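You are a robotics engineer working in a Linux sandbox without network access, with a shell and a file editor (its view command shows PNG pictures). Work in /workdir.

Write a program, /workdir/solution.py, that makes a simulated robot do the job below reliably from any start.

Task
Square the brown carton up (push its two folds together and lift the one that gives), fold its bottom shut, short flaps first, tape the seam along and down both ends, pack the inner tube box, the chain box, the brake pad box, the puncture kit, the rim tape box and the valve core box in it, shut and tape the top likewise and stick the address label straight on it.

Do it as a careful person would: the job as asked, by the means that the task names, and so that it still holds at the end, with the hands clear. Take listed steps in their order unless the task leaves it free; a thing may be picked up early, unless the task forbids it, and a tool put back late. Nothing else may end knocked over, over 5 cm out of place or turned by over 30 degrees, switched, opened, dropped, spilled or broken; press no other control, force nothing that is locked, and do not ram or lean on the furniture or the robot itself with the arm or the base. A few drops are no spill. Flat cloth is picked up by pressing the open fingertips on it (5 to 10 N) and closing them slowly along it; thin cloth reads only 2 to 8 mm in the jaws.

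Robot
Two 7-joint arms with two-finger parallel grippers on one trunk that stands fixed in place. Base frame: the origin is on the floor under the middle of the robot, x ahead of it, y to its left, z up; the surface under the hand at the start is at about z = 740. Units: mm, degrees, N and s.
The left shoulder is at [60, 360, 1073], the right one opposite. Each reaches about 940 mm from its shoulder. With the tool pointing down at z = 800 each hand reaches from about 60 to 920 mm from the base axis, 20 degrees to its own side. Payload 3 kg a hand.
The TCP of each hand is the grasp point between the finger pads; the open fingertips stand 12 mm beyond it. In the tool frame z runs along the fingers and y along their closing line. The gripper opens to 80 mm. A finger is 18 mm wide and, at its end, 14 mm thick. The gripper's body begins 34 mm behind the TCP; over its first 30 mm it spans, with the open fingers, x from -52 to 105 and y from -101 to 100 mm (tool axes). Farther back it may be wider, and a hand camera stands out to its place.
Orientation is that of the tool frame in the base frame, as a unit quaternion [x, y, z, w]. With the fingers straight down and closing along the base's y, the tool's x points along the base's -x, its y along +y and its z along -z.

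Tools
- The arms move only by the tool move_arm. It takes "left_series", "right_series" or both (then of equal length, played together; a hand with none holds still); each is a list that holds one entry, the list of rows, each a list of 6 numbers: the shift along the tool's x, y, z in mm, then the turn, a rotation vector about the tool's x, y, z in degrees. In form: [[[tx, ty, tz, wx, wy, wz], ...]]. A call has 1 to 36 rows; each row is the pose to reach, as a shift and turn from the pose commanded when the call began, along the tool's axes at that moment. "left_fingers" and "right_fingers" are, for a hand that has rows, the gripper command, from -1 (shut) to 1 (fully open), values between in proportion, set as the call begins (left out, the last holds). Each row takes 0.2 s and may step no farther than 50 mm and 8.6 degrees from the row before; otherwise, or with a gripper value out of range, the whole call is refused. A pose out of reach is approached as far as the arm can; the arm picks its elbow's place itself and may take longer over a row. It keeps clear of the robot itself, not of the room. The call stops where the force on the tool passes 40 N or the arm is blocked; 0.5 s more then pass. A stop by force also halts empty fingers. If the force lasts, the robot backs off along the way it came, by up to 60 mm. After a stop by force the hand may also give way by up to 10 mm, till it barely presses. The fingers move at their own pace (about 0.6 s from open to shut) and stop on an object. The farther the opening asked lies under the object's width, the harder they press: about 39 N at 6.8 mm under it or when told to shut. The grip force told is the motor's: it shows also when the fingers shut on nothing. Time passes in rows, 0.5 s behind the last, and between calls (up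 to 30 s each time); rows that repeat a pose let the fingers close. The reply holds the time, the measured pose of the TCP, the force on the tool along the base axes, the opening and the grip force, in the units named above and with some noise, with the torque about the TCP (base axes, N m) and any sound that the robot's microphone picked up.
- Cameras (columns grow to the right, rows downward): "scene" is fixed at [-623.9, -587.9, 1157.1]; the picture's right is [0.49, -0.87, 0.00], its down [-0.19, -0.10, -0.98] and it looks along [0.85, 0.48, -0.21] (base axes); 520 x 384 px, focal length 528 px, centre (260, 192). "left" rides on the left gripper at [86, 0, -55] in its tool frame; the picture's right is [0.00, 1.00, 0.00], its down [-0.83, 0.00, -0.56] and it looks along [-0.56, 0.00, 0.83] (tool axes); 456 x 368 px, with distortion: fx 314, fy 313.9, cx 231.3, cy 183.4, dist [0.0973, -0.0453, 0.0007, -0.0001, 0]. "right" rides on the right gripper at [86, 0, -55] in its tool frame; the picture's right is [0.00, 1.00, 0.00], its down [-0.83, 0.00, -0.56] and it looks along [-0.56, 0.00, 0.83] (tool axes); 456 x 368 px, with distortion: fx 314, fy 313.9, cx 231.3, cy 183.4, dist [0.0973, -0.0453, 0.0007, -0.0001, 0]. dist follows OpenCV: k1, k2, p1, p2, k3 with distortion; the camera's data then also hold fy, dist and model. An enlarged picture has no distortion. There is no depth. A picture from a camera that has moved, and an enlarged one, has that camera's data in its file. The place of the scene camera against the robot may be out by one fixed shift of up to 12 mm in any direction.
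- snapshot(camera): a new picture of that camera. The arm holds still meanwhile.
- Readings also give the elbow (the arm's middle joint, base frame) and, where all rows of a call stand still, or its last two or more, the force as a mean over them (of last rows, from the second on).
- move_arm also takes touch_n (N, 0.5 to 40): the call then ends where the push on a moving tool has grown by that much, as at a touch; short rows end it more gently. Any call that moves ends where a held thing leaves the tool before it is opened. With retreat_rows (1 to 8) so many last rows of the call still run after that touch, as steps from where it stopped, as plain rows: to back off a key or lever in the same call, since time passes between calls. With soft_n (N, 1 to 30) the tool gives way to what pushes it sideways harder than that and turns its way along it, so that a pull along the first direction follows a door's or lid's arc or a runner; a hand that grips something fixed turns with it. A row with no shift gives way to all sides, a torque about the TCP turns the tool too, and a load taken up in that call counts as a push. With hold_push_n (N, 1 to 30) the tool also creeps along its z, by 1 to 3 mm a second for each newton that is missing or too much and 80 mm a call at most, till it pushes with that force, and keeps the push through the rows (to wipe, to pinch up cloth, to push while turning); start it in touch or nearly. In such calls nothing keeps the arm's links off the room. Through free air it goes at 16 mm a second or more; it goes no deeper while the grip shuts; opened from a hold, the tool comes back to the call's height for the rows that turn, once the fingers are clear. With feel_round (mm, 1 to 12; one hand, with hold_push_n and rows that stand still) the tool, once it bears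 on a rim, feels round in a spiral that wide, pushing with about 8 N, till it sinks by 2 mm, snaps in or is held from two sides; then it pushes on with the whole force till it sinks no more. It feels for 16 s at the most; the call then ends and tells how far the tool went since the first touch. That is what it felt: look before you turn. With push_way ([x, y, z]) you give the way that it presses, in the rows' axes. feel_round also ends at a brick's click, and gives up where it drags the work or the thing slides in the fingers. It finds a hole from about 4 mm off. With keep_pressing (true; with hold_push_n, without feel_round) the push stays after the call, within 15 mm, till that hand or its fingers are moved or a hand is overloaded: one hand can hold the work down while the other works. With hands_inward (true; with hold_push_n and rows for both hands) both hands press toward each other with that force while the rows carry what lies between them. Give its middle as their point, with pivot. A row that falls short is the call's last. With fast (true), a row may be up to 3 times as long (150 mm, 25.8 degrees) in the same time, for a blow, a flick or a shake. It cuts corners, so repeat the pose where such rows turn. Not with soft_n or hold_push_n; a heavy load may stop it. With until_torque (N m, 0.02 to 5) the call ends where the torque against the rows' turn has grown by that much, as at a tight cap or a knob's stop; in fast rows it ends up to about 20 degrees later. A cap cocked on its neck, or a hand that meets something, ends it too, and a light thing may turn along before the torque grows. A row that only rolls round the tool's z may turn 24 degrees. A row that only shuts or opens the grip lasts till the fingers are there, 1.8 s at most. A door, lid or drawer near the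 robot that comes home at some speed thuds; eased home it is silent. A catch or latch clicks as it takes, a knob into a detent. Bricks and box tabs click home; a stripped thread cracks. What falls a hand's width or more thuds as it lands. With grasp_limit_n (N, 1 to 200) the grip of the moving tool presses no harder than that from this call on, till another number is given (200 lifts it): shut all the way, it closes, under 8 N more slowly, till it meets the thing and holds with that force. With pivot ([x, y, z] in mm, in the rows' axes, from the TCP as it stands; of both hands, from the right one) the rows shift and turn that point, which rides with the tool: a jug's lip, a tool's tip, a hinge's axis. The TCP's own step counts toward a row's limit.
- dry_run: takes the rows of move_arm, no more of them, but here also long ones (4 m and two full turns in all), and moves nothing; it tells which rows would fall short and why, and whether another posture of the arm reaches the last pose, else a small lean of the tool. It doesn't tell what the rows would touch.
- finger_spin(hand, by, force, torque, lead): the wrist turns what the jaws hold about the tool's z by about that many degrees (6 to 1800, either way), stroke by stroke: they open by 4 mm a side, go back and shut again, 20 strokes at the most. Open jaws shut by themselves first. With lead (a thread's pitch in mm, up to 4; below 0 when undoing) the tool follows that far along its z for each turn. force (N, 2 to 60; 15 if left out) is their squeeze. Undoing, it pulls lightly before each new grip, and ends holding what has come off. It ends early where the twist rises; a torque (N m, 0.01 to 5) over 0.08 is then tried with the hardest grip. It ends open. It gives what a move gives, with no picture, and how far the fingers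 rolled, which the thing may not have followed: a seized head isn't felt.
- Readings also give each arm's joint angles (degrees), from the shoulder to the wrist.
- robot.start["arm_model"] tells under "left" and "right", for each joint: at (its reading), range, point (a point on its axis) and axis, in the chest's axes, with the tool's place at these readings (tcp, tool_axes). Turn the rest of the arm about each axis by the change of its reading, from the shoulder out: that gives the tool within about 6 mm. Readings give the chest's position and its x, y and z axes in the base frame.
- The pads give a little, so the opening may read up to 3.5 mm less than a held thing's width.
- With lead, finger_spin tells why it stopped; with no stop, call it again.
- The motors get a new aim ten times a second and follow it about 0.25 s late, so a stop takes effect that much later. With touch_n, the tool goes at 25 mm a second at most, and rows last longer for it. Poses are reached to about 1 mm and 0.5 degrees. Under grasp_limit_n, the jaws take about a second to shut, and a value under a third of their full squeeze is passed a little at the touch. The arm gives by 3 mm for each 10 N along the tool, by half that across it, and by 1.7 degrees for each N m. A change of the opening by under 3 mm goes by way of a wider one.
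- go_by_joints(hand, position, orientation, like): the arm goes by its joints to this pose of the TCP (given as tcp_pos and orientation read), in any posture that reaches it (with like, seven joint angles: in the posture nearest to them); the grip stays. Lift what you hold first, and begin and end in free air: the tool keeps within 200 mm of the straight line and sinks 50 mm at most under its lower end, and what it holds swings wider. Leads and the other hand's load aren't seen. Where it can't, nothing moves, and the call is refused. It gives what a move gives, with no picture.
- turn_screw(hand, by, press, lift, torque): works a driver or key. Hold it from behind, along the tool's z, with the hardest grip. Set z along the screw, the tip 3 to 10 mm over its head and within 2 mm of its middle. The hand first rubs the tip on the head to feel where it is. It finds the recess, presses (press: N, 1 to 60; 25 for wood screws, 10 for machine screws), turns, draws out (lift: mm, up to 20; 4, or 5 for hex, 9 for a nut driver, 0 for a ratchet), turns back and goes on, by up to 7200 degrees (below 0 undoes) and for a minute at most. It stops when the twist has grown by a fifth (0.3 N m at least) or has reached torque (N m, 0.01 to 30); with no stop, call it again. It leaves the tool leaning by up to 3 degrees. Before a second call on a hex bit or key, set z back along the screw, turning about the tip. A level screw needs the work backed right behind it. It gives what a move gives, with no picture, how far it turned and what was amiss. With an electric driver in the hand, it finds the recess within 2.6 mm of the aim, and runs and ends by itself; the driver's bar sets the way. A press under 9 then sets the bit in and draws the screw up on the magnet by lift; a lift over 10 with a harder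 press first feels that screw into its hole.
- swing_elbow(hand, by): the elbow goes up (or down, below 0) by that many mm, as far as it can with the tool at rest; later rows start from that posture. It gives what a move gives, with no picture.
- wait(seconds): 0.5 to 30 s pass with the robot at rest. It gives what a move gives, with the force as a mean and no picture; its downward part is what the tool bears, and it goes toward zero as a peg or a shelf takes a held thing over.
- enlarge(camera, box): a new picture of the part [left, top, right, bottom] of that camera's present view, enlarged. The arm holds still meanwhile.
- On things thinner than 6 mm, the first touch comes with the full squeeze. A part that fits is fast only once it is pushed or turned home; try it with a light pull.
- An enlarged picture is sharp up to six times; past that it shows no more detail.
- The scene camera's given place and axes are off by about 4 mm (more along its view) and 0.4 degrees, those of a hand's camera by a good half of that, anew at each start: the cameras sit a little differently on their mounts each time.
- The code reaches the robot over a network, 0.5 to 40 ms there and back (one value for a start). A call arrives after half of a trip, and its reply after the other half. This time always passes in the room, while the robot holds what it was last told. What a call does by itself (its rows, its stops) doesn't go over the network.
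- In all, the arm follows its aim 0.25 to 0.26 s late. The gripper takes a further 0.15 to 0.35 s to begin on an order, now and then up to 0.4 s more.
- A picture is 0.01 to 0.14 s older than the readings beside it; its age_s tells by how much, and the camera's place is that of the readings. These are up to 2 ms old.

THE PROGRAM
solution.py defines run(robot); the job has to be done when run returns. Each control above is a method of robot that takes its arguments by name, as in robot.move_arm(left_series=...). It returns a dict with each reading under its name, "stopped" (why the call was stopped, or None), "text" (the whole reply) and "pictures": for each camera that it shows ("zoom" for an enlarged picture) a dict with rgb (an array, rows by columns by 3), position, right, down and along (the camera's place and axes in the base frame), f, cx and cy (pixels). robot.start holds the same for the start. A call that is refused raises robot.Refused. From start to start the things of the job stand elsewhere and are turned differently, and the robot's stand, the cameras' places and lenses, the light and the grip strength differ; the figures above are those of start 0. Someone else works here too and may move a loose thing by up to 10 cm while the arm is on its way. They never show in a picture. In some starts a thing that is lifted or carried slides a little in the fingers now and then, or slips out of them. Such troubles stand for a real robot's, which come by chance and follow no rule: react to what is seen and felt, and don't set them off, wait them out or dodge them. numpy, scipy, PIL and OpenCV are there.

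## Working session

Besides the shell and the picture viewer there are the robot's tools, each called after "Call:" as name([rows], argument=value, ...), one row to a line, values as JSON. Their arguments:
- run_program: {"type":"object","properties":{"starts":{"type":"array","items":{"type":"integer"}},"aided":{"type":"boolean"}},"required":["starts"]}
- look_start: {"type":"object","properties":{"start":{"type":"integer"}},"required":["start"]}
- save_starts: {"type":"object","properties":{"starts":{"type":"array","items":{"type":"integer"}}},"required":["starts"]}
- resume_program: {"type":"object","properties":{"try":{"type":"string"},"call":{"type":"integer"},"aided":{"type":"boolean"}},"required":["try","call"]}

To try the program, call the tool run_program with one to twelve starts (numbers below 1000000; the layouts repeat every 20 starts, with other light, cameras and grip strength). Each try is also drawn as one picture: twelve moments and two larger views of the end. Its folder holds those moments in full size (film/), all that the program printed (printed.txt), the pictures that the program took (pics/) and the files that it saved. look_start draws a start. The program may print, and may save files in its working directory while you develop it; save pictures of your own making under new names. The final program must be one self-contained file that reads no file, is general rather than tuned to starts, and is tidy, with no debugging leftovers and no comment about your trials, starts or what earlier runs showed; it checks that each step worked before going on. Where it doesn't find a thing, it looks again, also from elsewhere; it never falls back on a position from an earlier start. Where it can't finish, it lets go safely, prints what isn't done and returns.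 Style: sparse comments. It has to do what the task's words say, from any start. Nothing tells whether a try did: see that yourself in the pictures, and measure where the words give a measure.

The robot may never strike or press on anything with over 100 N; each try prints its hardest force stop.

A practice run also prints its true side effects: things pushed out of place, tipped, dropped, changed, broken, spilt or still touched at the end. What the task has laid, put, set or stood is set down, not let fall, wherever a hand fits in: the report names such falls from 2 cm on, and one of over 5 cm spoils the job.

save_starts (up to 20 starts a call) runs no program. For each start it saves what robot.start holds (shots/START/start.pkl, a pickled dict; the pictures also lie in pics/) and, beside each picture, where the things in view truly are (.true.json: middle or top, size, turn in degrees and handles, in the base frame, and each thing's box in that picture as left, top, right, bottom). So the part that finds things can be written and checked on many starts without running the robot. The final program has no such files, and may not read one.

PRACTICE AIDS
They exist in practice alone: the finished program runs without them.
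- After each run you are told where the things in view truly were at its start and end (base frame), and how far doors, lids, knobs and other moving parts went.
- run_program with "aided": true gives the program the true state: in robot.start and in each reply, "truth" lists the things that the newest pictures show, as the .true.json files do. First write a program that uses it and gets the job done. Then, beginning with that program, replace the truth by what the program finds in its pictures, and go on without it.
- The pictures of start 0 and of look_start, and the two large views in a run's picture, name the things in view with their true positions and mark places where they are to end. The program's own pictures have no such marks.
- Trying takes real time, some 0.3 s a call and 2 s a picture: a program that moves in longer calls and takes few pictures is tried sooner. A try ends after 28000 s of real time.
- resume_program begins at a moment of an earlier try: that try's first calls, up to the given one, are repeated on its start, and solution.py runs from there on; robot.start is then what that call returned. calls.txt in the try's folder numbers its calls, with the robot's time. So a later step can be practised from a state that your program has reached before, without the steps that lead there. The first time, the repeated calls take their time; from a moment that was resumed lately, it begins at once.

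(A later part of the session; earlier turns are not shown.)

```bash
cd /workdir; cat src/e_poses.py; sed -n 1,260p src/f_job.py
```

```text
# ---------------------------------------------------------------- hand poses in the carton's frame
# side is 1 for the left hand and -1 for the right one; press is how far the aim lies inside the card.

CREASE = -110 * Y  # the edge on which the carton stays while it is opened
LOWERING = [(140, 36, 1), (130, 30, 1), (120, 23, 1), (110, 15, 1), (101, 8, 1)]
TUBE_STANDING = vec(0, 78.5, 126.5), rot(Z, -90) @ rot(Y, 90)
TUBE_GRIP, END_GRIP = 104, 100
GUN_PITCH = 8  # slanting pads hold the handle over a greater length
GUN_GRIP = vec(-168, 33, 1), lean(-X, GUN_PITCH)
GUN_POINTS = apply(inv(GUN_GRIP), GUN_HEAD)
GUN_WEIGHT, GUN_MIDDLE = 4.2 * Z, vec(52, 19, 0)
PARKED = {'left': (vec(430, 400, 1080), DOWN), 'right': (vec(430, -400, 1080), DOWN)}
LABEL_GRIP_SEED = -34, 8, 2, 161, 80, 56, -31
PACKING = {  # place of the box's underside, roll and pitch there, pitch and offset of the grasp
    'puncture kit': ((-52, -32, 8), 18, 8, -4, 24),
    'rim tape box': ((-56, 36, 8), 22, 16, 18, -12),
    'valve core box': ((49, 39, 8), 20, 16, 18, -12),
    'brake pad box': ((50, -31, 8), 18, 8, 2, 25),
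    'inner tube box': ((3, 0, 4), 0, 8, 8, 0),
    'chain box': ((3, 0, 46), 0, 4, 4, 0),
}


def on_flat(side, press):
    return rest(lean(side * Y, 5), -40, 40, vec(0, side * 110 - 75, 8 - press), Z)


def on_fold(side, x, twist, opening, tip, press, dz=0):
    """On a fold of the flat carton, opened by `opening`, its lower long wall tipped up by `tip`."""
    if side > 0:
        p = CREASE + (x, 220 * cos(tip) + 3.5 * sin(min(opening, 90)) - press, 2.5 + 220 * sin(tip) + dz)
        return touch(p, lean(Y, np.clip(opening - tip - 48, 0, 70)), (-9, 0, 12))
    p = CREASE + (x, press - 150 * cos(opening - tip), 4.4 + 150 * sin(opening - tip) + dz)
    twist *= np.interp(opening, (25, 60), (1, 0))
    return touch(p, rot(X, 9 + tip) @ rot(Z, twist) @ DOWN, (-9 * np.clip(twist / 5, -1, 1), -40, 12))


def opening_steps(press=7):
    """The opening, tip and press for on_fold, from flat to well past square."""
    return [(a, np.interp(a, (35, 60, 80, 100, 130), (0, 17, 28, 35, 42)), np.interp(a, (11, 25, 60, 90), (press, press / 2, 2, 1)))
            for a in (4, 6, 8, 11, 14, 17, *range(20, 131, 5), 134)]


def underside(opening, tip):
    """Points on the two lower walls of the opening carton."""
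    folds = 220 * vec(0, cos(tip), sin(tip)), 150 * vec(0, -cos(opening - tip), sin(opening - tip))
    return np.array([CREASE + x * X + k * fold for x in np.linspace(-127, 127, 12) for k in np.linspace(0, 1, 10) for fold in folds])


def sliding(flat, tube, opening):
    """The carton's frame while it is opened and slides on its crease to the place `tube`."""
    return between(flat, tube, np.interp(opening, (10, 50, 130), (0, 0.12, 1)), CREASE)


def on_tube(side, press, rolls):
    return touch(vec(0, side * (113.5 - press), TUBE_GRIP), rot(Y, rolls[side < 0]) @ lean(side * Y, 48), (-9, 0, 12))


def on_end(side, press, height, tilt):
    edge = -9 if tilt < 90 else 9
    return touch(vec(side * (113.5 - press), 0, height - edge), lean(side * X, tilt), (edge, 0, 12))


def on_short(side, rim, a, off=0, away=0):
    """One finger on the outer face of a short flap that is folded inward by a."""
    hinge, out, along, face = flap_frame('short', side, rim, a)
    tilt = np.interp(a, (130, 170), (15, 5))
    R = frame(-Z * cos(tilt) - out * sin(tilt), Y)
    if a < 0:
        return touch(hinge + 72 * along + (1 + off) * face + away * out, R, (0, -side * 58, -10))
    p = hinge + np.interp(a, (0, 30, 110, 150), (50, 42, 42, 33)) * along + (1 + off) * face + away * out
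    return rest(R, -side * 40, -side * 54, p, face)


def on_long(side, rim, a, off=0, away=0):
    """Both fingers on the outer face of a long flap that is folded inward by a; the right hand leans to make room."""
    hinge, out, along, face = flap_frame('long', side, rim, a)
    tilt = 12 if side > 0 else np.interp(a, (0, 60), (28, 42))
    if a < -tilt:
        return touch(hinge + 76 * along + (3.5 + off) * face + away * out, lean(out, tilt), (-9, 0, -18))
    return rest(lean(out, tilt), -30, 30, hinge + 45 * along + (3.5 + off) * face + away * out, face)


def in_flap(side, kind, a, off=0):
    """Both fingers on the inner face of a top flap that is bent outward by a."""
    hinge, out, along, face = flap_frame(kind, side, RIM_UPRIGHT, -a)
    return rest(lean(out, np.interp(a, (0, 40), (27, 15))), -27, 27, hinge + (HINGE[kind][3] - 20) * along - off * face, -face)


def on_shorts(dz):
    return rest(lean(Y, 8), -40, 40, vec(0, 48, RIM_UPRIGHT - 0.5 + dz), Z)


def on_seam(rim, dz):
    return touch(vec(-60, 0, rim + 3.5 + dz), lean(X, 0))


def beside_seam(rim, dz):
    return rest(lean(Y, 45), -30, 30, vec(20, 58, rim + 3.5 + dz), Z)


def taping(rim, x, z, tilt, grip=GUN_GRIP):
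    """The hand that holds the gun's roller at x along the seam and z over the rim, its handle tilted ahead."""
    ahead, behind = X * sin(tilt) - Z * cos(tilt), X * cos(tilt) + Z * sin(tilt)
    return mul((vec(x, 0, rim + z), np.column_stack([ahead, behind, np.cross(ahead, behind)])), grip)


def gun_ready(rim):
    return shift(taping(rim, 150, 68, 0), -70 * Y)


def on_label(p, slant, curl=52):
    """The fingers at the label's free end, coming from its right side at a slant, the end bent up by `curl`."""
    closing, along = vec(sin(curl), 0, cos(curl)), vec(-cos(curl), 0, sin(curl))
    return touch(vec(*p), frame(Y * cos(slant) - along * sin(slant), Y + along))


def box_grasp(name, size, more_pitch=0):
    pitch, offset = PACKING[name][3:]
    offset = np.clip(offset, 12 - size[0] / 2, size[0] / 2 - 12)
    return touch(vec(0, offset, size[2] / 2 - 12), lean(Y, -pitch - more_pitch))


def box_release(name, size):
    """The hand that sets a box down in the carton, tilted so that the hand's body stays over the opening."""
    (x, y, z), roll, pitch = PACKING[name][:3]
    grasp = box_grasp(name, size)
    R = rot(Y, -roll * np.sign(x)) @ lean(Y, -pitch) @ grasp[1].T
    return mul((vec(x, y, z + np.abs(R[2]) @ (size[1], size[0], size[2]) / 2), R), grasp)


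def flipping(start, end, k):
    """The carton's pose and the hands' tilt when the share k of the turn from bottom up to upright is done."""
    level = between(start, end, k)
    R = level[1] @ rot(X, 180 * k)
    return (level[0] + 190 * Z - R[:, 2] * END_GRIP, R), np.interp(k, (0, 0.35, 0.7, 1), (54, 90, 90, 116))


def both(pose, *cases):
    """The poses of the left and of the right hand for each case."""
    return [[pose(side, *case) for case in cases] for side in (1, -1)]


def joined(*works):
    return [sum(poses, []) for poses in zip(*works)]


def carried(hands, *cartons):
    return [[mul(carton, pose) for carton in cartons for pose in poses] for poses in hands]


class Roller:
    """Guides the tape gun's roller over the carton by feel. Places and forces are (x, z), as in `taping`."""

    def __init__(self, bot, carton, rim, droop):
        self.bot, self.carton, self.rim = bot, carton, rim
        self.grip = GUN_GRIP[0], lean(-X, GUN_PITCH + droop)
        self.at, self.tilt, self.push, self.normal, self.feeds = vec(0, 0), 0, vec(0, 0), 0, False
        self.width, self.pried = bot.gap('right'), 0

    def go(self, x, z, tilt, step=6, turn=7.5):
        bot, self.at, self.tilt = self.bot, vec(x, z), tilt
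        bot.move(right=mul(self.carton, taping(self.rim, x, z, tilt, self.grip)), step=step, turn=turn, hold=1)
        self.feeds |= bot.heard('rip')
        self.pried = bot.gap('right') - self.width
        axes = mul(bot.pose('right'), inv(self.grip))[1]
        ahead = (bot.force('right') + GUN_WEIGHT) @ axes[:, 0]
        # Across the handle, the torque tells the force better than the force reading does.
        torque = 1000 * vec(*bot.reply['right_torque']) + np.cross(axes @ GUN_MIDDLE, GUN_WEIGHT)
        behind = (GUN_GRIP[0][1] * ahead - torque @ axes[:, 2]) / GUN_GRIP[0][0]
        self.push = (axes @ (ahead, behind, 0) @ self.carton[1])[::2]

    def advance(self, length, want, tilt=None, **pace):
        """One step along the surface, pressing more or less so that the push nears `want`."""
        out = vec(cos(self.normal), sin(self.normal))
        give = 0.3 + cos(self.normal - self.tilt) ** 2
        if self.feeds and self.pried > 0.6 and self.normal != 90:
            want = min(want, 4)
        back = (self.push @ out - want) * give
        if self.push @ out > 2:
            back = max(back, 5 * (self.pried - 1.3))
        self.go(*self.at + length * vec(-out[1], out[0]) + np.clip(back, -3, 6) * out, self.tilt if tilt is None else tilt, **pace)
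        if self.pried > 5:
            raise Failed('the roller is caught')

    def presses(self, force, pried):
        """Whether the roller pushes that hard, or as hard as the grip allows."""
        return self.push @ heading(self.normal)[:2] > force or self.pried > pried

    def follow(self, normals, length, want, until):
        """Rolls on over a surface whose normal lies between the two angles."""
        for _ in range(20):
            if until(*self.at):
                return
            turn = wrap(bearing(self.push) + 8 - self.normal) if np.linalg.norm(self.push) > 1.5 else 30
            self.normal = np.clip(self.normal + np.clip(turn, -40, 30), *normals)
            self.advance(length, want)
        raise Failed('the roller does not follow the carton')


# ---------------------------------------------------------------- the job

SURVEY = (((440, 330), (440, -300)), ((680, 330), (680, -300)), ((680, 20), None), ((440, 20), None))
SPLAYED, SHUT = -66, 64
FOOT = wire(block((-113.5, 113.5), (-78.5, 78.5), (10,)), 14)
FLAT_MIDDLE = -75 * Y


def place_of(pose):
    return vec(*pose[0][:2], bearing(pose[1][:, 0]))


def hands_at(carton):
    """The hands that take the +y and the -y side of the flat or lying carton."""
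    return HANDS if carton[1][1, 1] > -0.4 else HANDS[::-1]


def askew(carton, hands):
    return abs(wrap(place_of(carton)[2] + 180 * (hands != HANDS)))


def box_solid(p):
    return solid(spot(*p[:3]), (-p[3] / 2, p[3] / 2), (-p[4] / 2, p[4] / 2), (0, p[5]))


def feeder_solid(label):
    return solid(spot(*label), (-57, 85), (-60, 60), (0, 75))


def carton_solids(carton, rim, flaps):
    found = [solid(carton, (-114, 114), (-79, 79), (0, rim))]
    for (kind, side), a in zip(FLAPS, flaps):
        hinge, out, along, face = flap_frame(kind, side, rim, a)
        half = 108 if kind == 'long' else 73
        flap = mul(carton, (hinge, np.column_stack([np.cross(along, face), along, face])))
        found.append(solid(flap, (-half, half), (0, 76), (0, 4)))
    return found


class Job:
    """What is known about the bench, and the steps. Each step looks before it acts and may be run again."""

    def __init__(self, robot):
        self.bot = Robot(robot)
        self.flat = self.tube = self.carton = self.gun = self.label = self.leaflet = self.edge = None
        self.rim, self.flaps = RIM_BOTTOM_UP, vec(0, 0, 0, 0)
        self.goods, self.fallen = {}, set()
        self.gun_home = self.handle = self.missed = self.slant = self.stuck_at = None
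        self.troubled = 0  # how often the present step has failed
        self.clamped, self.held = False, {}  # held: by hand, the pose and opening with which its load is put back

    # ---- looking

    def scan(self, offset=(0, 0)):
        views = []
        for targets in SURVEY:
            poses = {hand: camera_pose(vec(*np.add(xy, offset), TABLE), -X, 14 + (xy[0] - 440) / 22, 495)
                     for hand, xy in zip(HANDS, targets) if xy}
            self.bot.travel(**poses, gaps=80)
            views += [self.bot.look(hand) for hand in poses]
        return views

    def seek(self, what, finder, *sources):
        """What the finder makes of the first set of views in which it finds the thing."""
        for source in sources:
            found = finder(source())
            if found is not None:
                return found
        raise Unseen(f'the {what} is not to be seen')

    def look_around(self, pose, height, turn=0, distance=430):
        """Pictures from both hands, one on each side of something of that height."""
        poses = [camera_pose(up(pose, height / 2)[0], side * heading(90 + turn), 36, distance) for side in (1, -1)]
        self.bot.travel(*poses, gaps=80)
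        for hand in HANDS:
            self.bot.unwind(hand)
        return [self.bot.look(hand) for hand in HANDS]

    def around(self, pose, height):
        return [functools.partial(self.look_around, pose, height, *case) for case in ((0, 430), (-25, 480), (20, 480))]

    def see_flat(self):
        self.flat = spot(*self.seek('flat carton', lambda views: find_flat(views, self.flat[0][:2]),
                                    *self.around((apply(self.flat, FLAT_MIDDLE), None), 0), self.scan))

    def see_carton(self):
        p = self.seek('carton', lambda views: find_carton(views, self.rim, place_of(self.carton), self.flaps),
                      *self.around(self.carton, self.rim + 40))
        self.carton, self.shear, self.flaps = spot(*p[:3]), p[3], p[4:]

    def is_free(self, p, name):
        """Whether a box could stand at p, given the other things on the bench."""
        return (p[0] > self.edge - 20 and np.linalg.norm(p[:2] - self.flat[0][:2]) < 620
                and clearance(vec(*p[:2], TABLE + 10)[None], self.solids(name, carton=True)) > 4)

    def close_in(self, what, hand, place, finder, grasp, height, gap):
        """Hovers over a loose thing until it is seen twice in one place, and returns that."""
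        def hover(dz, opening):
            pose = grasp(place)
            over = up(pose, dz)
            while clearance(hand_points(over, opening), self.solids(what, carton=True)) < 0:
                over = up(over, 40)
            self.bot.travel(**{hand: over}, gaps=opening, then={hand: [pose]})
            return [self.bot.look(hand)]
        for looks in range(6):
            before, place = place, self.seek(what, lambda views: finder(views, place),
                                             lambda: hover(height, gap), lambda: hover(300, 80), self.scan)
            if looks and np.linalg.norm(place[:2] - before[:2]) < 6:
                return place
        raise Failed(f'the {what} is not seen twice in one place')

    def survey(self):
        scans = [functools.cache(functools.partial(self.scan, offset)) for offset in ((0, 0), (-70, 90), (60, -70))]
        self.edge = find_edge(scans[0]())
        self.flat = spot(*self.seek('flat carton', find_flat, *scans))
        self.gun = self.seek('tape gun', find_gun, *scans)
        self.label = self.seek('address label', find_label, *scans)
        self.leaflet = find_leaflet(scans[0](), self.flat[0][:2] + (290, -40))
        self.goods = {}
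        for name in sorted(GOODS, key=lambda name: (GOODS[name][1] is None, -GOODS[name][0][0])):
            self.goods[name] = self.seek(name, lambda views: find_box(views, name, lambda p: self.is_free(p, name)), *scans)

    # ---- planning

    def solids(self, but=None, carton=False):
        """The things that stand on the bench."""
        gun = gun_pose(self.gun)
        found = [box_solid(p) for name, p in self.goods.items() if name != but]
        found.append(feeder_solid(self.label))
        if but != 'tape gun':
            found += [solid(gun, (-295, -163), (19, 41), (-30, 13)), solid(gun, (-70, 14), (-14, 22), (-30, 28)),
                      solid(gun, (-175, -60), (15, 75), (-30, -26)), solid(gun, (-105, -105), (57, 57), (-30, 28), 52.5)]
        if self.leaflet is not None:
            found.append(solid(mul(spot(*self.leaflet), (0 * Z, rot(Y, 36))), (0, 200), (-230, 230), (0, 330)))
        if carton and self.carton is None:
            found.append(solid(self.flat, (-127, 127), (-260, 110), (0, 20)))
        elif carton:
            found += carton_solids(self.carton, self.rim, self.flaps)
        return found

    def best_place(self, places, work, hands=HANDS, more=lambda place: 0):
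        """Of (cost, place) pairs, the place at which the hands reach the poses of `work` with the most room."""
        places, solids = sorted(places, key=lambda pair: pair[0])[:400], self.solids()
        strain = sum(self.bot.arm[hand].postures([mul(place, pose) for _, place in places for pose in poses])[1]
                     .reshape(len(places), -1).max(1) for hand, poses in zip(hands, work))
        points = np.vstack([hand_points(pose, 80) for poses in work for pose in poses])

        def troubles(place):
            yield crowding(apply(place, points), solids)
            yield more(place)
        return choose([(cost + extra, place) for (cost, place), extra in zip(places, strain)], troubles)[1]

    def plan(self, now, yaws, work, more=lambda place: 0):
        """A free place on the bench for the standing carton, near `now`."""
        solids = self.solids()
        places = [spot(x, y, yaw) for x in np.arange(max(self.edge + 60, 380), 660, 22) for y in range(-132, 201, 22) for yaw in yaws]
        return self.best_place([(0.01 * np.linalg.norm(place[0] - now[0]) + crowding(apply(place, FOOT), solids, 28)
                                 + max(0, self.edge + 5 - apply(place, FOOT)[:, 0].min()) / 6, place) for place in places], work, more=more)

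    def plan_drag(self):
        """The way along which to slide the flat carton so that the fingers get at its folds."""
        flat, solids, foot = self.flat, self.solids(), underside(0, 0)
        room = min(clearance(apply(flat, foot), solids), 10)

        def way(goal):
            return [between(flat, goal, k, FLAT_MIDDLE) for k in np.linspace(0, 1, 6)]

        def troubles(goal):
            yield max(0, self.edge + 30 - apply(goal, block((0,), (-260, 110), (0,)))[:, 0].min()) / 3
            yield from (max(0, room - clearance(apply(place, foot), solids)) ** 2 for place in way(goal)[::-1])
            yield self.plan_touch(goal)[0] + askew(goal, hands_at(flat)) / 12
        moves = itertools.product(range(-60, 61, 20), range(-48, 49, 12), range(-18, 19, 6))
        return way(choose([(4 * any((dx, dy, turn)) + np.hypot(dx, dy) / 25 + abs(turn) / 15,
                            touch(apply(flat, FLAT_MIDDLE) + (dx, dy, 0), rot(Z, turn) @ flat[1], FLAT_MIDDLE))
                           for dx, dy, turn in moves], troubles)[1])

    def plan_tube(self, touches):
        """Where the carton is to lie once it is squared."""
        flat, solids, foot = self.flat, self.solids(), underside(90, 0)
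        places = [mul(flat, spot(dx, dy, turn, 0)) for dx in range(-150, 151, 25) for dy in range(-175, -24, 25) for turn in range(-63, 64, 9)]
        places = [(np.linalg.norm(place[0] - apply(flat, -80 * Y)) / 60 + angle(place[1].T @ flat[1]) / 40 + askew(place, hands_at(flat)) / 12
                   + crowding(apply(place, foot), solids)
                   + max(0, self.edge + 70 - place[0][0]) / 3, place) for place in places]
        work = joined(both(on_fold, (*touches, *LOWERING[0]), (*touches, *LOWERING[-1])), both(on_tube, (-18, (-30, -30))))
        passing = [(a, np.vstack([underside(a, tip), *(hand_points(on_fold(side, *touches, a, tip, 0), 50 - 30 * side) for side in (1, -1))]))
                   for a, tip, _ in opening_steps()[10::3]]
        return self.best_place(places, work, hands_at(flat),
                               lambda place: max(crowding(apply(sliding(flat, place, a), points), solids, 8) for a, points in passing))

    def plan_touch(self, flat):
        """The cost of, and the place and twist for, the fingers at the folds of the flat carton."""
        solids = self.solids()

        def crowded(touches):
            for side, gap, weight in ((-1, 80, 0.5), (1, 40, 0.25)):
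                yield crowding(hand_points(mul(flat, on_fold(side, *touches, 2, 0, -6)), gap), solids, 10) * weight
        return choose([(abs(x + 10) / 30 + abs(twist) / 15, (x, twist)) for x in (-40, -25, -10, 15, 40) for twist in (-50, -25, 0, 25, 50)], crowded)

    def station(self):
        """The place at which the long flaps are folded and the seam is taped."""
        rim = self.rim
        work = joined(both(on_end, (-20, rim - 27, 15)), both(on_long, (rim, min(self.flaps[2:]), 0, 30), (rim, 90)),
                      [[on_seam(rim, 0), beside_seam(rim, 0)],
                       [gun_ready(rim), *(taping(rim, *case) for case in ((150, 30, 0), (140, -52, 0), (-127, -60, 56), (-160, 83, 20)))]])
        hand = hand_points(self.gun_grasp(self.gun), 55)
        gun = apply(taping(rim, 145, -52, 0), GUN_POINTS)
        solids = self.solids()

        def more(place):
            return (crowding(hand, [solid(place, (-114, 114), (-79, 79), (0, rim + 60))], 20) + crowding(apply(place, gun), solids)
                    + abs(bearing(place[1][:, 0]) - 36) / 8)
        return self.plan(self.carton, range(18, 55, 6), work, more)

    # ---- taking and leaving things

    def squeeze(self):
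        """The force with which the hands press toward each other."""
        bot = self.bot
        return (bot.force('left') - bot.force('right')) @ unit(bot.aim['left'][0] - bot.aim['right'][0]) / 2

    def clamp(self, carton, grip, later, hands=HANDS, gap=80, lift=0):
        """Takes the carton between both hands with grip(side, press), and returns their poses in its frame."""
        def at(press, dz=0):
            return dict(zip(hands, carried(both(grip, (press,)), up(carton, dz))))
        self.bot.travel(**{hand: poses[0] for hand, poses in at(-18).items()}, gaps=gap,
                        then=dict(zip(hands, carried(both(grip, (2,)), carton, *later))))
        press, dz = 2, 0
        while press < 16:
            self.bot.move(**at(press, dz), step=8, hold=2)
            self.clamped = self.squeeze() > 4
            if self.squeeze() < 11:
                press += (13.5 - self.squeeze()) / 3.2
            elif dz < lift:
                dz = lift
            else:
                return both(grip, (press,))
        raise Failed('the hands do not get hold of the carton')

    def bear(self, *ways, **options):
        """Moves the hands that hold the carton."""
        self.bot.move(*ways, **options)
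        if self.squeeze() < 2.5:
            self.clamped = False
            raise Failed('the carton has slipped out of the hands')

    def set_down(self, place, held, clear):
        self.bot.move(*carried(held, up(place, 7)), step=20)
        self.bot.move(*carried(held, place), step=3, hold=1)
        self.clamped = False
        self.bot.move(*carried(clear, place), step=7)

    def drag(self, way):
        """Slides the flat carton with the fingertips pressed on it."""
        bot, hands = self.bot, hands_at(self.flat)

        def on(presses, *places):
            return {hand: [mul(place, on_flat(side, press)) for place in places] for hand, side, press in zip(hands, (1, -1), presses)}
        presses = np.zeros(2)
```

```bash
cd /workdir; sed -n 260,560p src/f_job.py
```

```text
        presses = np.zeros(2)
        bot.travel(**{hand: poses[0] for hand, poses in on(presses - 25, self.flat).items()}, gaps=80, then=on(presses, *way))
        for _ in range(3):
            bot.move(**on(presses, self.flat), step=6, hold=2)
            presses += [(6 - bot.force(hand)[2]) / 3.3 for hand in hands]
        bot.move(**on(presses, *way), step=10, turn=3, hold=1)
        self.flat = way[-1]
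        bot.move(**on(presses - 30, self.flat), step=15)

    def slide(self, hand, begin, end, gap):
        """Slides a thing over the bench with the fingertips pressed on it."""
        bot = self.bot
        bot.travel(**{hand: up(begin, 25)}, gaps=gap, then={hand: [begin, end]})
        bot.move(**{hand: up(begin, -10)}, step=4, touch_n=3)
        level = bot.pose(hand)[0][2] - 2.5
        for pose in (begin, end):
            bot.move(**{hand: at_height(pose, level)}, step=4, turn=2, hold=2)
        bot.move(**{hand: up(end, 45)}, step=15)

    def carry(self, goal):
        def grip(side, press):
            return on_end(side, press, self.rim - 27, 15)
        way = [between(self.carton, goal, k) for k in np.linspace(0, 1, 8)]
        lift = 7 if clearance(np.vstack([apply(place, FOOT) for place in way]), self.solids()) > 8 else 68
        held = self.clamp(self.carton, grip, [up(way[4], lift), goal])
        self.bear(*carried(held, *(up(place, lift) for place in way)), step=14, turn=4)
        self.carton = goal
        self.set_down(goal, held, both(grip, (-20,)))

    def sweep(self, pose, cases, **options):
        self.bot.move(*carried(both(pose, *cases), self.carton), **options)

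    def start_at(self, pose, first, last, gap):
        begins, ends = zip(*carried(both(pose, first, last), self.carton))
        self.bot.travel(*begins, gaps=gap, then={hand: [end] for hand, end in zip(HANDS, ends)})

    def reach(self, what, hand, grasp, opening, leeway=6):
        bot = self.bot
        bot.travel(**{hand: up(grasp, 45)}, gaps=opening)
        bot.move(**{hand: grasp}, step=8, touch_n=9)
        if bot.pose(hand)[0][2] > grasp[0][2] + leeway:
            raise Failed(f'the fingers do not get round the {what}')

    def grip(self, what, hand, width, opening):
        self.bot.move(gaps={hand: 0}, hold=5)
        if abs(self.bot.gap(hand) - width) > 4.5:
            self.bot.move(gaps={hand: opening}, hold=3)
            raise Failed(f'the {what} is not in the hand')

    def put(self, hand, pose, opening, leeway=np.inf, touch_n=3.5):
        """Lowers what the hand holds until it touches, and leaves it there."""
        bot = self.bot
        bot.travel(**{hand: up(pose, 50)}, then={hand: [pose]} if hand == 'left' else None)
        bot.move(**{hand: up(pose, -10)}, step=4, touch_n=touch_n)
        if bot.pose(hand)[0][2] - pose[0][2] > leeway:
            raise Failed('something is in the way')
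        bot.move(gaps={hand: opening}, hold=3)
        del self.held[hand]
        bot.move(**{hand: up(bot.aim[hand], 110)}, step=30)

    def let_go(self):
        """Sets down what the hands hold and draws them back from the work."""
        bot = self.bot
        for hand in HANDS:
            bot.settle(hand)
        if self.clamped:
            self.clamped = False
            bot.move(*(up(bot.aim[hand], -200) for hand in HANDS), step=5, touch_n=6)
            apart = 22 * unit(bot.aim['left'][0] - bot.aim['right'][0])
            bot.move(shift(bot.aim['left'], apart), shift(bot.aim['right'], -apart), step=8)
        back = [shift(pose, -20 * pose[1][:, 2] * (hand not in self.held)) for hand, pose in bot.aim.items()]
        levels = bot.above + 40, bot.above + (200 if 'right' in self.held else 40)
        for hand, pose, z in zip(HANDS[::-1], back[::-1], levels[::-1]):
            with contextlib.suppress(Short):
                bot.move(**{hand: [pose, at_height(pose, max(pose[0][2], z))]}, step=20)
        if 'left' in self.held:
            self.put('left', *self.held['left'])
        if 'right' in self.held:
            self.put_gun_back()

    # ---- the steps

    def plan_clamp(self, tube):
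        """The cost and the rolls of the two hands for taking the lying carton by its ends."""
        solids, plans = self.solids(), []
        for hand, side in zip(hands_at(tube), (1, -1)):
            def troubles(roll):
                pose = mul(tube, on_tube(side, -18, (roll, roll)))
                yield crowding(hand_points(pose, 72), solids)
                yield self.bot.arm[hand].strain([pose])[0]
            plans.append(choose([(abs(roll + 35) / 6, roll) for roll in (-35, -25, -15, -45)], troubles))
        costs, rolls = zip(*plans)
        return sum(costs), rolls

    def square(self):
        """Pushes the two folds together, lifts the one that gives, and presses past square so that it stays."""
        if self.tube is not None:
            p = find_tube(self.look_around(self.tube, 157), place_of(self.tube))
            if p is not None and abs(p[3]) < 35:
                self.tube, self.shear = spot(*p[:3]), p[3]
                return
            self.tube = None
        self.see_flat()
        way = self.plan_drag()
        if not is_near(way[-1], self.flat, 5, 3):
            self.drag(way)
            self.see_flat()
        bot, flat, hands = self.bot, self.flat, hands_at(self.flat)
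        touches = self.plan_touch(flat)[1]
        tube = self.plan_tube(touches)

        def folds(*cases, slid=0):
            return {hand: [mul(sliding(flat, tube, case[0] + 90 * slid), on_fold(side, *touches, *case)) for case in cases]
                    for hand, side in zip(hands, (1, -1))}
        opening, lowering = folds(*opening_steps()[::3]), folds(*LOWERING, slid=1)
        # Coming from over the carton, the fingers can't land on something that lies beside a fold.
        bot.travel(**{hand: poses[0] for hand, poses in folds((2, 0, 12, 60)).items()}, gaps=dict(zip(hands, (40, 80))),
                   then={hand: opening[hand] + lowering[hand] for hand in hands})
        seen, share = fit([(v, v.card, flat_model) for v in map(bot.look, HANDS)], place_of(flat), (15, 15, 10))
        if self.troubled < 2 and (share < 0.3 or (np.abs((seen - place_of(flat))[:2] @ flat[1][:2, :2]) > (25, 12)).any()):
            raise Failed('the flat carton has been moved')
        bot.move(**folds((2, 0, 12, 14), (2, 0, -7, 14), (2, 0, -7, 8)), step=12)
        bot.move(**folds((2, 0, -7)), step=4, hold=1)
        bot.move(**folds((2, 0, 7)), step=2, hold=2)
        squeeze = min(side * bot.force(hand) @ flat[1][:, 1] for hand, side in zip(hands, (1, -1)))
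        if squeeze < 4:
            raise Failed('the fingers do not bear on the two folds')
        # Squeezed too lightly, the carton rises like a plate instead of opening.
        press = 7 + max(0, 22 - squeeze) / 3.2
        bot.move(**folds((2, 0, press)), step=2, hold=2)
        self.tube, bot.above = tube, TABLE + 190
        bot.move(**folds(*opening_steps(press)), step=10, hold=2)
        bot.move(**lowering, step=10, hold=2)
        plus, minus = folds((92, 5, -10), (92, 5, -12, 8), (92, 5, -70, 50), slid=1).values()
        bot.move(**dict(zip(hands, (plus[0], minus[1]))), step=4)
        bot.move(**dict(zip(hands, (up(plus[0], 100), minus[2]))))
        self.see_tube()
        if abs(self.shear) > 35:
            raise Failed('the carton does not stay open')

    def see_tube(self):
        p = self.seek('squared carton', lambda views: find_tube(views, place_of(self.tube)), *self.around(self.tube, 157))
        self.tube, self.shear = spot(*p[:3]), p[3]

    def tube_at(self, height, aside=0):
        return mul(self.tube, ((height * sin(self.shear) + aside) * Y, np.eye(3)))

    def make_room(self):
        """Pushes the lying carton aside where a hand could not get at its end."""
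        foot = wire(block((-125, 125), (-114, 114), (10,)), 20)

        def troubles(aside):
            yield crowding(apply(self.tube_at(0, aside), foot), self.solids(), 5)
            yield self.plan_clamp(self.tube_at(TUBE_GRIP, aside))[0]
        aside = choose([(8 * (aside != 0) + abs(aside) / 15, aside) for aside in range(-80, 81, 20)], troubles)[1]
        if aside:
            side = -np.sign(aside)
            hand = hands_at(self.tube)[int(side < 0)]
            push = [mul(self.tube_at(130), touch(vec(0, side * (113.5 - press), 130), lean(side * Y, 22), (-9, 0, 12)))
                    for press in (-25, abs(aside), abs(aside) - 25)]
            self.bot.travel(**{hand: push[0]}, gaps=72, then={hand: push})
            self.bot.move(**{hand: push}, step=8)
            self.tube = self.tube_at(0, aside)
            self.see_tube()

    def stand_up(self):
        """Stands the tube on its top flaps."""
        if self.carton is not None:
            return
        self.make_room()
        tube = self.tube_at(TUBE_GRIP)
        hands, rolls = hands_at(tube), self.plan_clamp(tube)[1]
        order = 1 if hands == HANDS else -1
        standing = mul((0 * Z, rot(Z, 90 - 90 * order)), TUBE_STANDING)
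        work = joined(carried(both(on_tube, (-15, rolls)), standing)[::order], both(on_short, (self.rim, 0), (self.rim, 170)),
                      both(on_end, (-20, self.rim - 27, 15)))
        goal = self.plan(tube, range(72, 97, 8), work)
        grip = TUBE_GRIP * Z, np.eye(3)
        ends = mul(tube, grip), mul(mul(goal, standing), grip)
        way = [mul(at_height(between(*ends, k), TABLE + 215), inv(grip)) for k in np.linspace(0, 1, 13)]
        held = self.clamp(tube, lambda side, press: on_tube(side, press, rolls), [*way[::4], mul(goal, standing)], hands, 72, 20)[::order]
        self.bot.above = TABLE + 280
        self.bear(*carried(held, *way), step=25, turn=5)
        self.carton = goal
        self.set_down(mul(goal, standing), held, both(on_tube, (-20, rolls))[::order])
        self.see_carton()

    def fold_shorts(self):
        """Bends both short flaps in so far that they stay down."""
        rim, end = self.rim, 170 if self.rim == RIM_BOTTOM_UP else 135
        begin = round(min(self.flaps[:2])) if min(self.flaps[:2]) < -15 else 0
        self.start_at(on_short, (rim, begin, 0, 20), (rim, end), 80)
        self.sweep(on_short, [(rim, a) for a in (*range(begin, 0, 8), *range(5, end, 10), end)], step=10, hold=2)
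        self.sweep(on_short, [(rim, a) for a in range(end, 69, -15)], step=20)
        self.flaps[:2] = 90 if rim == RIM_BOTTOM_UP else 70
        self.see_carton()
        if min(self.flaps[:2]) < 50:
            raise Failed('the short flaps do not stay down')

    def to_station(self):
        goal = self.station()
        if not is_near(goal, self.carton, 20, 5):
            self.carry(goal)
            self.see_carton()

    def fold_longs(self):
        """Folds both long flaps over the short ones; they spring back about half way."""
        bot, rim, carton = self.bot, self.rim, self.carton
        begin = [round(a) if a < -15 else 0 for a in self.flaps[2:]]

        def arc(side, a):
            return [mul(carton, on_long(side, rim, b)) for b in (*range(a, 0, 8), *range(0, 91, 10))]
        if self.flaps[2] > -35 or self.flaps[3] > 15:
            self.start_at(on_long, (rim, min(begin), 0, 20), (rim, 90), 60)
            bot.move(arc(1, min(begin)), arc(-1, min(begin)), step=10, hold=2)
        else:
            # The goods keep the short flaps from being bent far in, so one hand holds them down at first.
            bot.travel(mul(carton, on_shorts(40)), mul(carton, on_long(-1, rim, begin[1], 0, 30)), gaps={'left': 80, 'right': 60},
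                       then={'left': arc(1, begin[0])[::4], 'right': arc(-1, begin[0])[::4]})
            bot.move(left=mul(carton, on_shorts(-4)), step=12, hold=1)
            bot.move(right=arc(-1, begin[1]) + [mul(carton, on_long(-1, rim, 90, -3.5))], step=10, hold=2)
            beside = mul(carton, on_long(1, rim, begin[0], 0, 30))
            bot.move(left=[mul(carton, on_shorts(90)), up(beside, 100), beside], gaps=60)
            bot.move(left=arc(1, begin[0]), step=10, hold=2)
        # A crease that was bent outward before needs longer to set.
        self.sweep(on_long, [(rim, 90, -3.5)], hold=2 if rim == RIM_BOTTOM_UP else 30)
        self.sweep(on_long, [(rim, 70), (rim, 50), (rim, 30), (rim, 30, 20)], step=15)
        self.flaps[2:] = 42
        self.see_carton()
        if min(self.flaps[2:]) < 28:
            raise Failed('the long flaps do not stay in')

    def gun_grasp(self, p):
        """The hand on the gun's handle, rolled so far that its body clears the label feeder."""
        options = [(roll / 4, mul(gun_pose(p), (GUN_GRIP[0], rot(X, -roll) @ GUN_GRIP[1]))) for roll in (4, 8, 12, 16)]
        return choose(options, lambda pose: [crowding(hand_points(pose, 55), [feeder_solid(self.label)], 6)])[1]

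    def stand_by(self):
        self.bot.travel(left=camera_pose(up(self.carton, 100)[0], Y, 36, 430))

    def see_gun(self):
        self.gun = self.close_in('tape gun', 'right', self.gun, find_gun, self.gun_grasp, 110, 50)

    def take_gun(self):
        bot, home = self.bot, self.gun if self.gun_home is None else self.gun_home
        self.stand_by()
        self.see_gun()
        cramped = self.troubled > 1 or clearance(hand_points(self.gun_grasp(self.gun), 66), [feeder_solid(self.label)]) < 2
        if cramped and not self.gun[3] and not is_near(gun_pose(self.gun), gun_pose(home), 12, 4):
            self.slide('right', *(mul(gun_pose(p), touch(vec(-105, 57, 24), DOWN)) for p in (self.gun, home)), 60)
            self.gun = home.copy()
            self.see_gun()
        if self.gun_home is None:
            self.gun_home = vec(*self.gun[:3], 0, 0)
        grasp, ahead, pitch = self.gun_grasp(self.gun), gun_pose(self.gun)[1][:, 0], self.gun[3]
        self.reach('tape gun', 'right', shift(grasp, -9 * ahead), 50)
        # With a finger set against the tape roll, the handle does not twist so easily.
        bot.move(gaps={'right': 30}, hold=2)
        grasp = shift(grasp, 4 * ahead)
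        bot.move(right=grasp, step=5)
        self.grip('tape gun', 'right', 22.5, 50)
        head = mul(spot(*self.gun[:3]), (16 * X, np.eye(3)))
        self.gun = self.gun_home
        self.held['right'] = self.gun_grasp(self.gun_home), 55
        self.handle = handle_edge(bot.look('right'), bot.pose('right'))

        def tipped(a):
            held, straight = mul(inv(mul(head, (0 * Z, rot(Y, pitch)))), grasp), shift(GUN_GRIP, vec(-12, 0, 30))
            return mul(up((head[0], head[1] @ rot(Y, a)), 2 + a / 10), between(held, straight, np.interp(a - pitch, (6, 22), (0, 1))))
        # Held level, the gun would droop between the fingers, so it is first tipped up on its head.
        way = [tipped(pitch + a) for a in (1, 3, *range(6, 43, 4)) if pitch + a < 43 or a < 23]
        bot.move(right=way + eased(way[-1], (grasp[0] + 300 * Z, tipped(55)[1]), 10))

    def swing_gun(self, goal):
        """Takes the held gun to a pose, in an arc over whatever is in the way."""
        way, solids = eased(self.bot.aim['right'], goal, 20), self.solids('tape gun', carton=True)
        arcs = [(height / 20, [up(pose, height * sin(9 * k) ** 2) for k, pose in enumerate(way, 1)]) for height in range(0, 121, 30)]
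        self.bot.move(right=choose(arcs, lambda arc: [crowding(np.vstack([apply(pose, GUN_POINTS) for pose in arc[2:-4]]), solids, 35)])[1])

    def droop(self):
        """How far the gun has turned between the fingers since it was picked up."""
        edge = handle_edge(self.bot.look('right'), self.bot.pose('right'))
        droop = 0.85 * np.degrees(np.arctan2(self.handle[2] - edge[2], edge[0]))
        if abs(droop) > 13:
            raise Failed('the tape gun has turned in the fingers')
        return droop

    def put_gun_back(self):
        bot = self.bot
        if self.gun_home is None:
            return
        self.stand_by()
        if 'right' not in self.held and self.gun is not self.gun_home:
            self.take_gun()
        if 'right' in self.held:
            place, opening = self.held['right']
            if 'right' in bot.stuck:
                bot.prepare('right', [up(place, 300), place])
            self.swing_gun(up(place, 300))
            bot.move(right=eased(bot.aim['right'], up(place, 50), 18))
            self.put('right', place, opening, touch_n=6)
```

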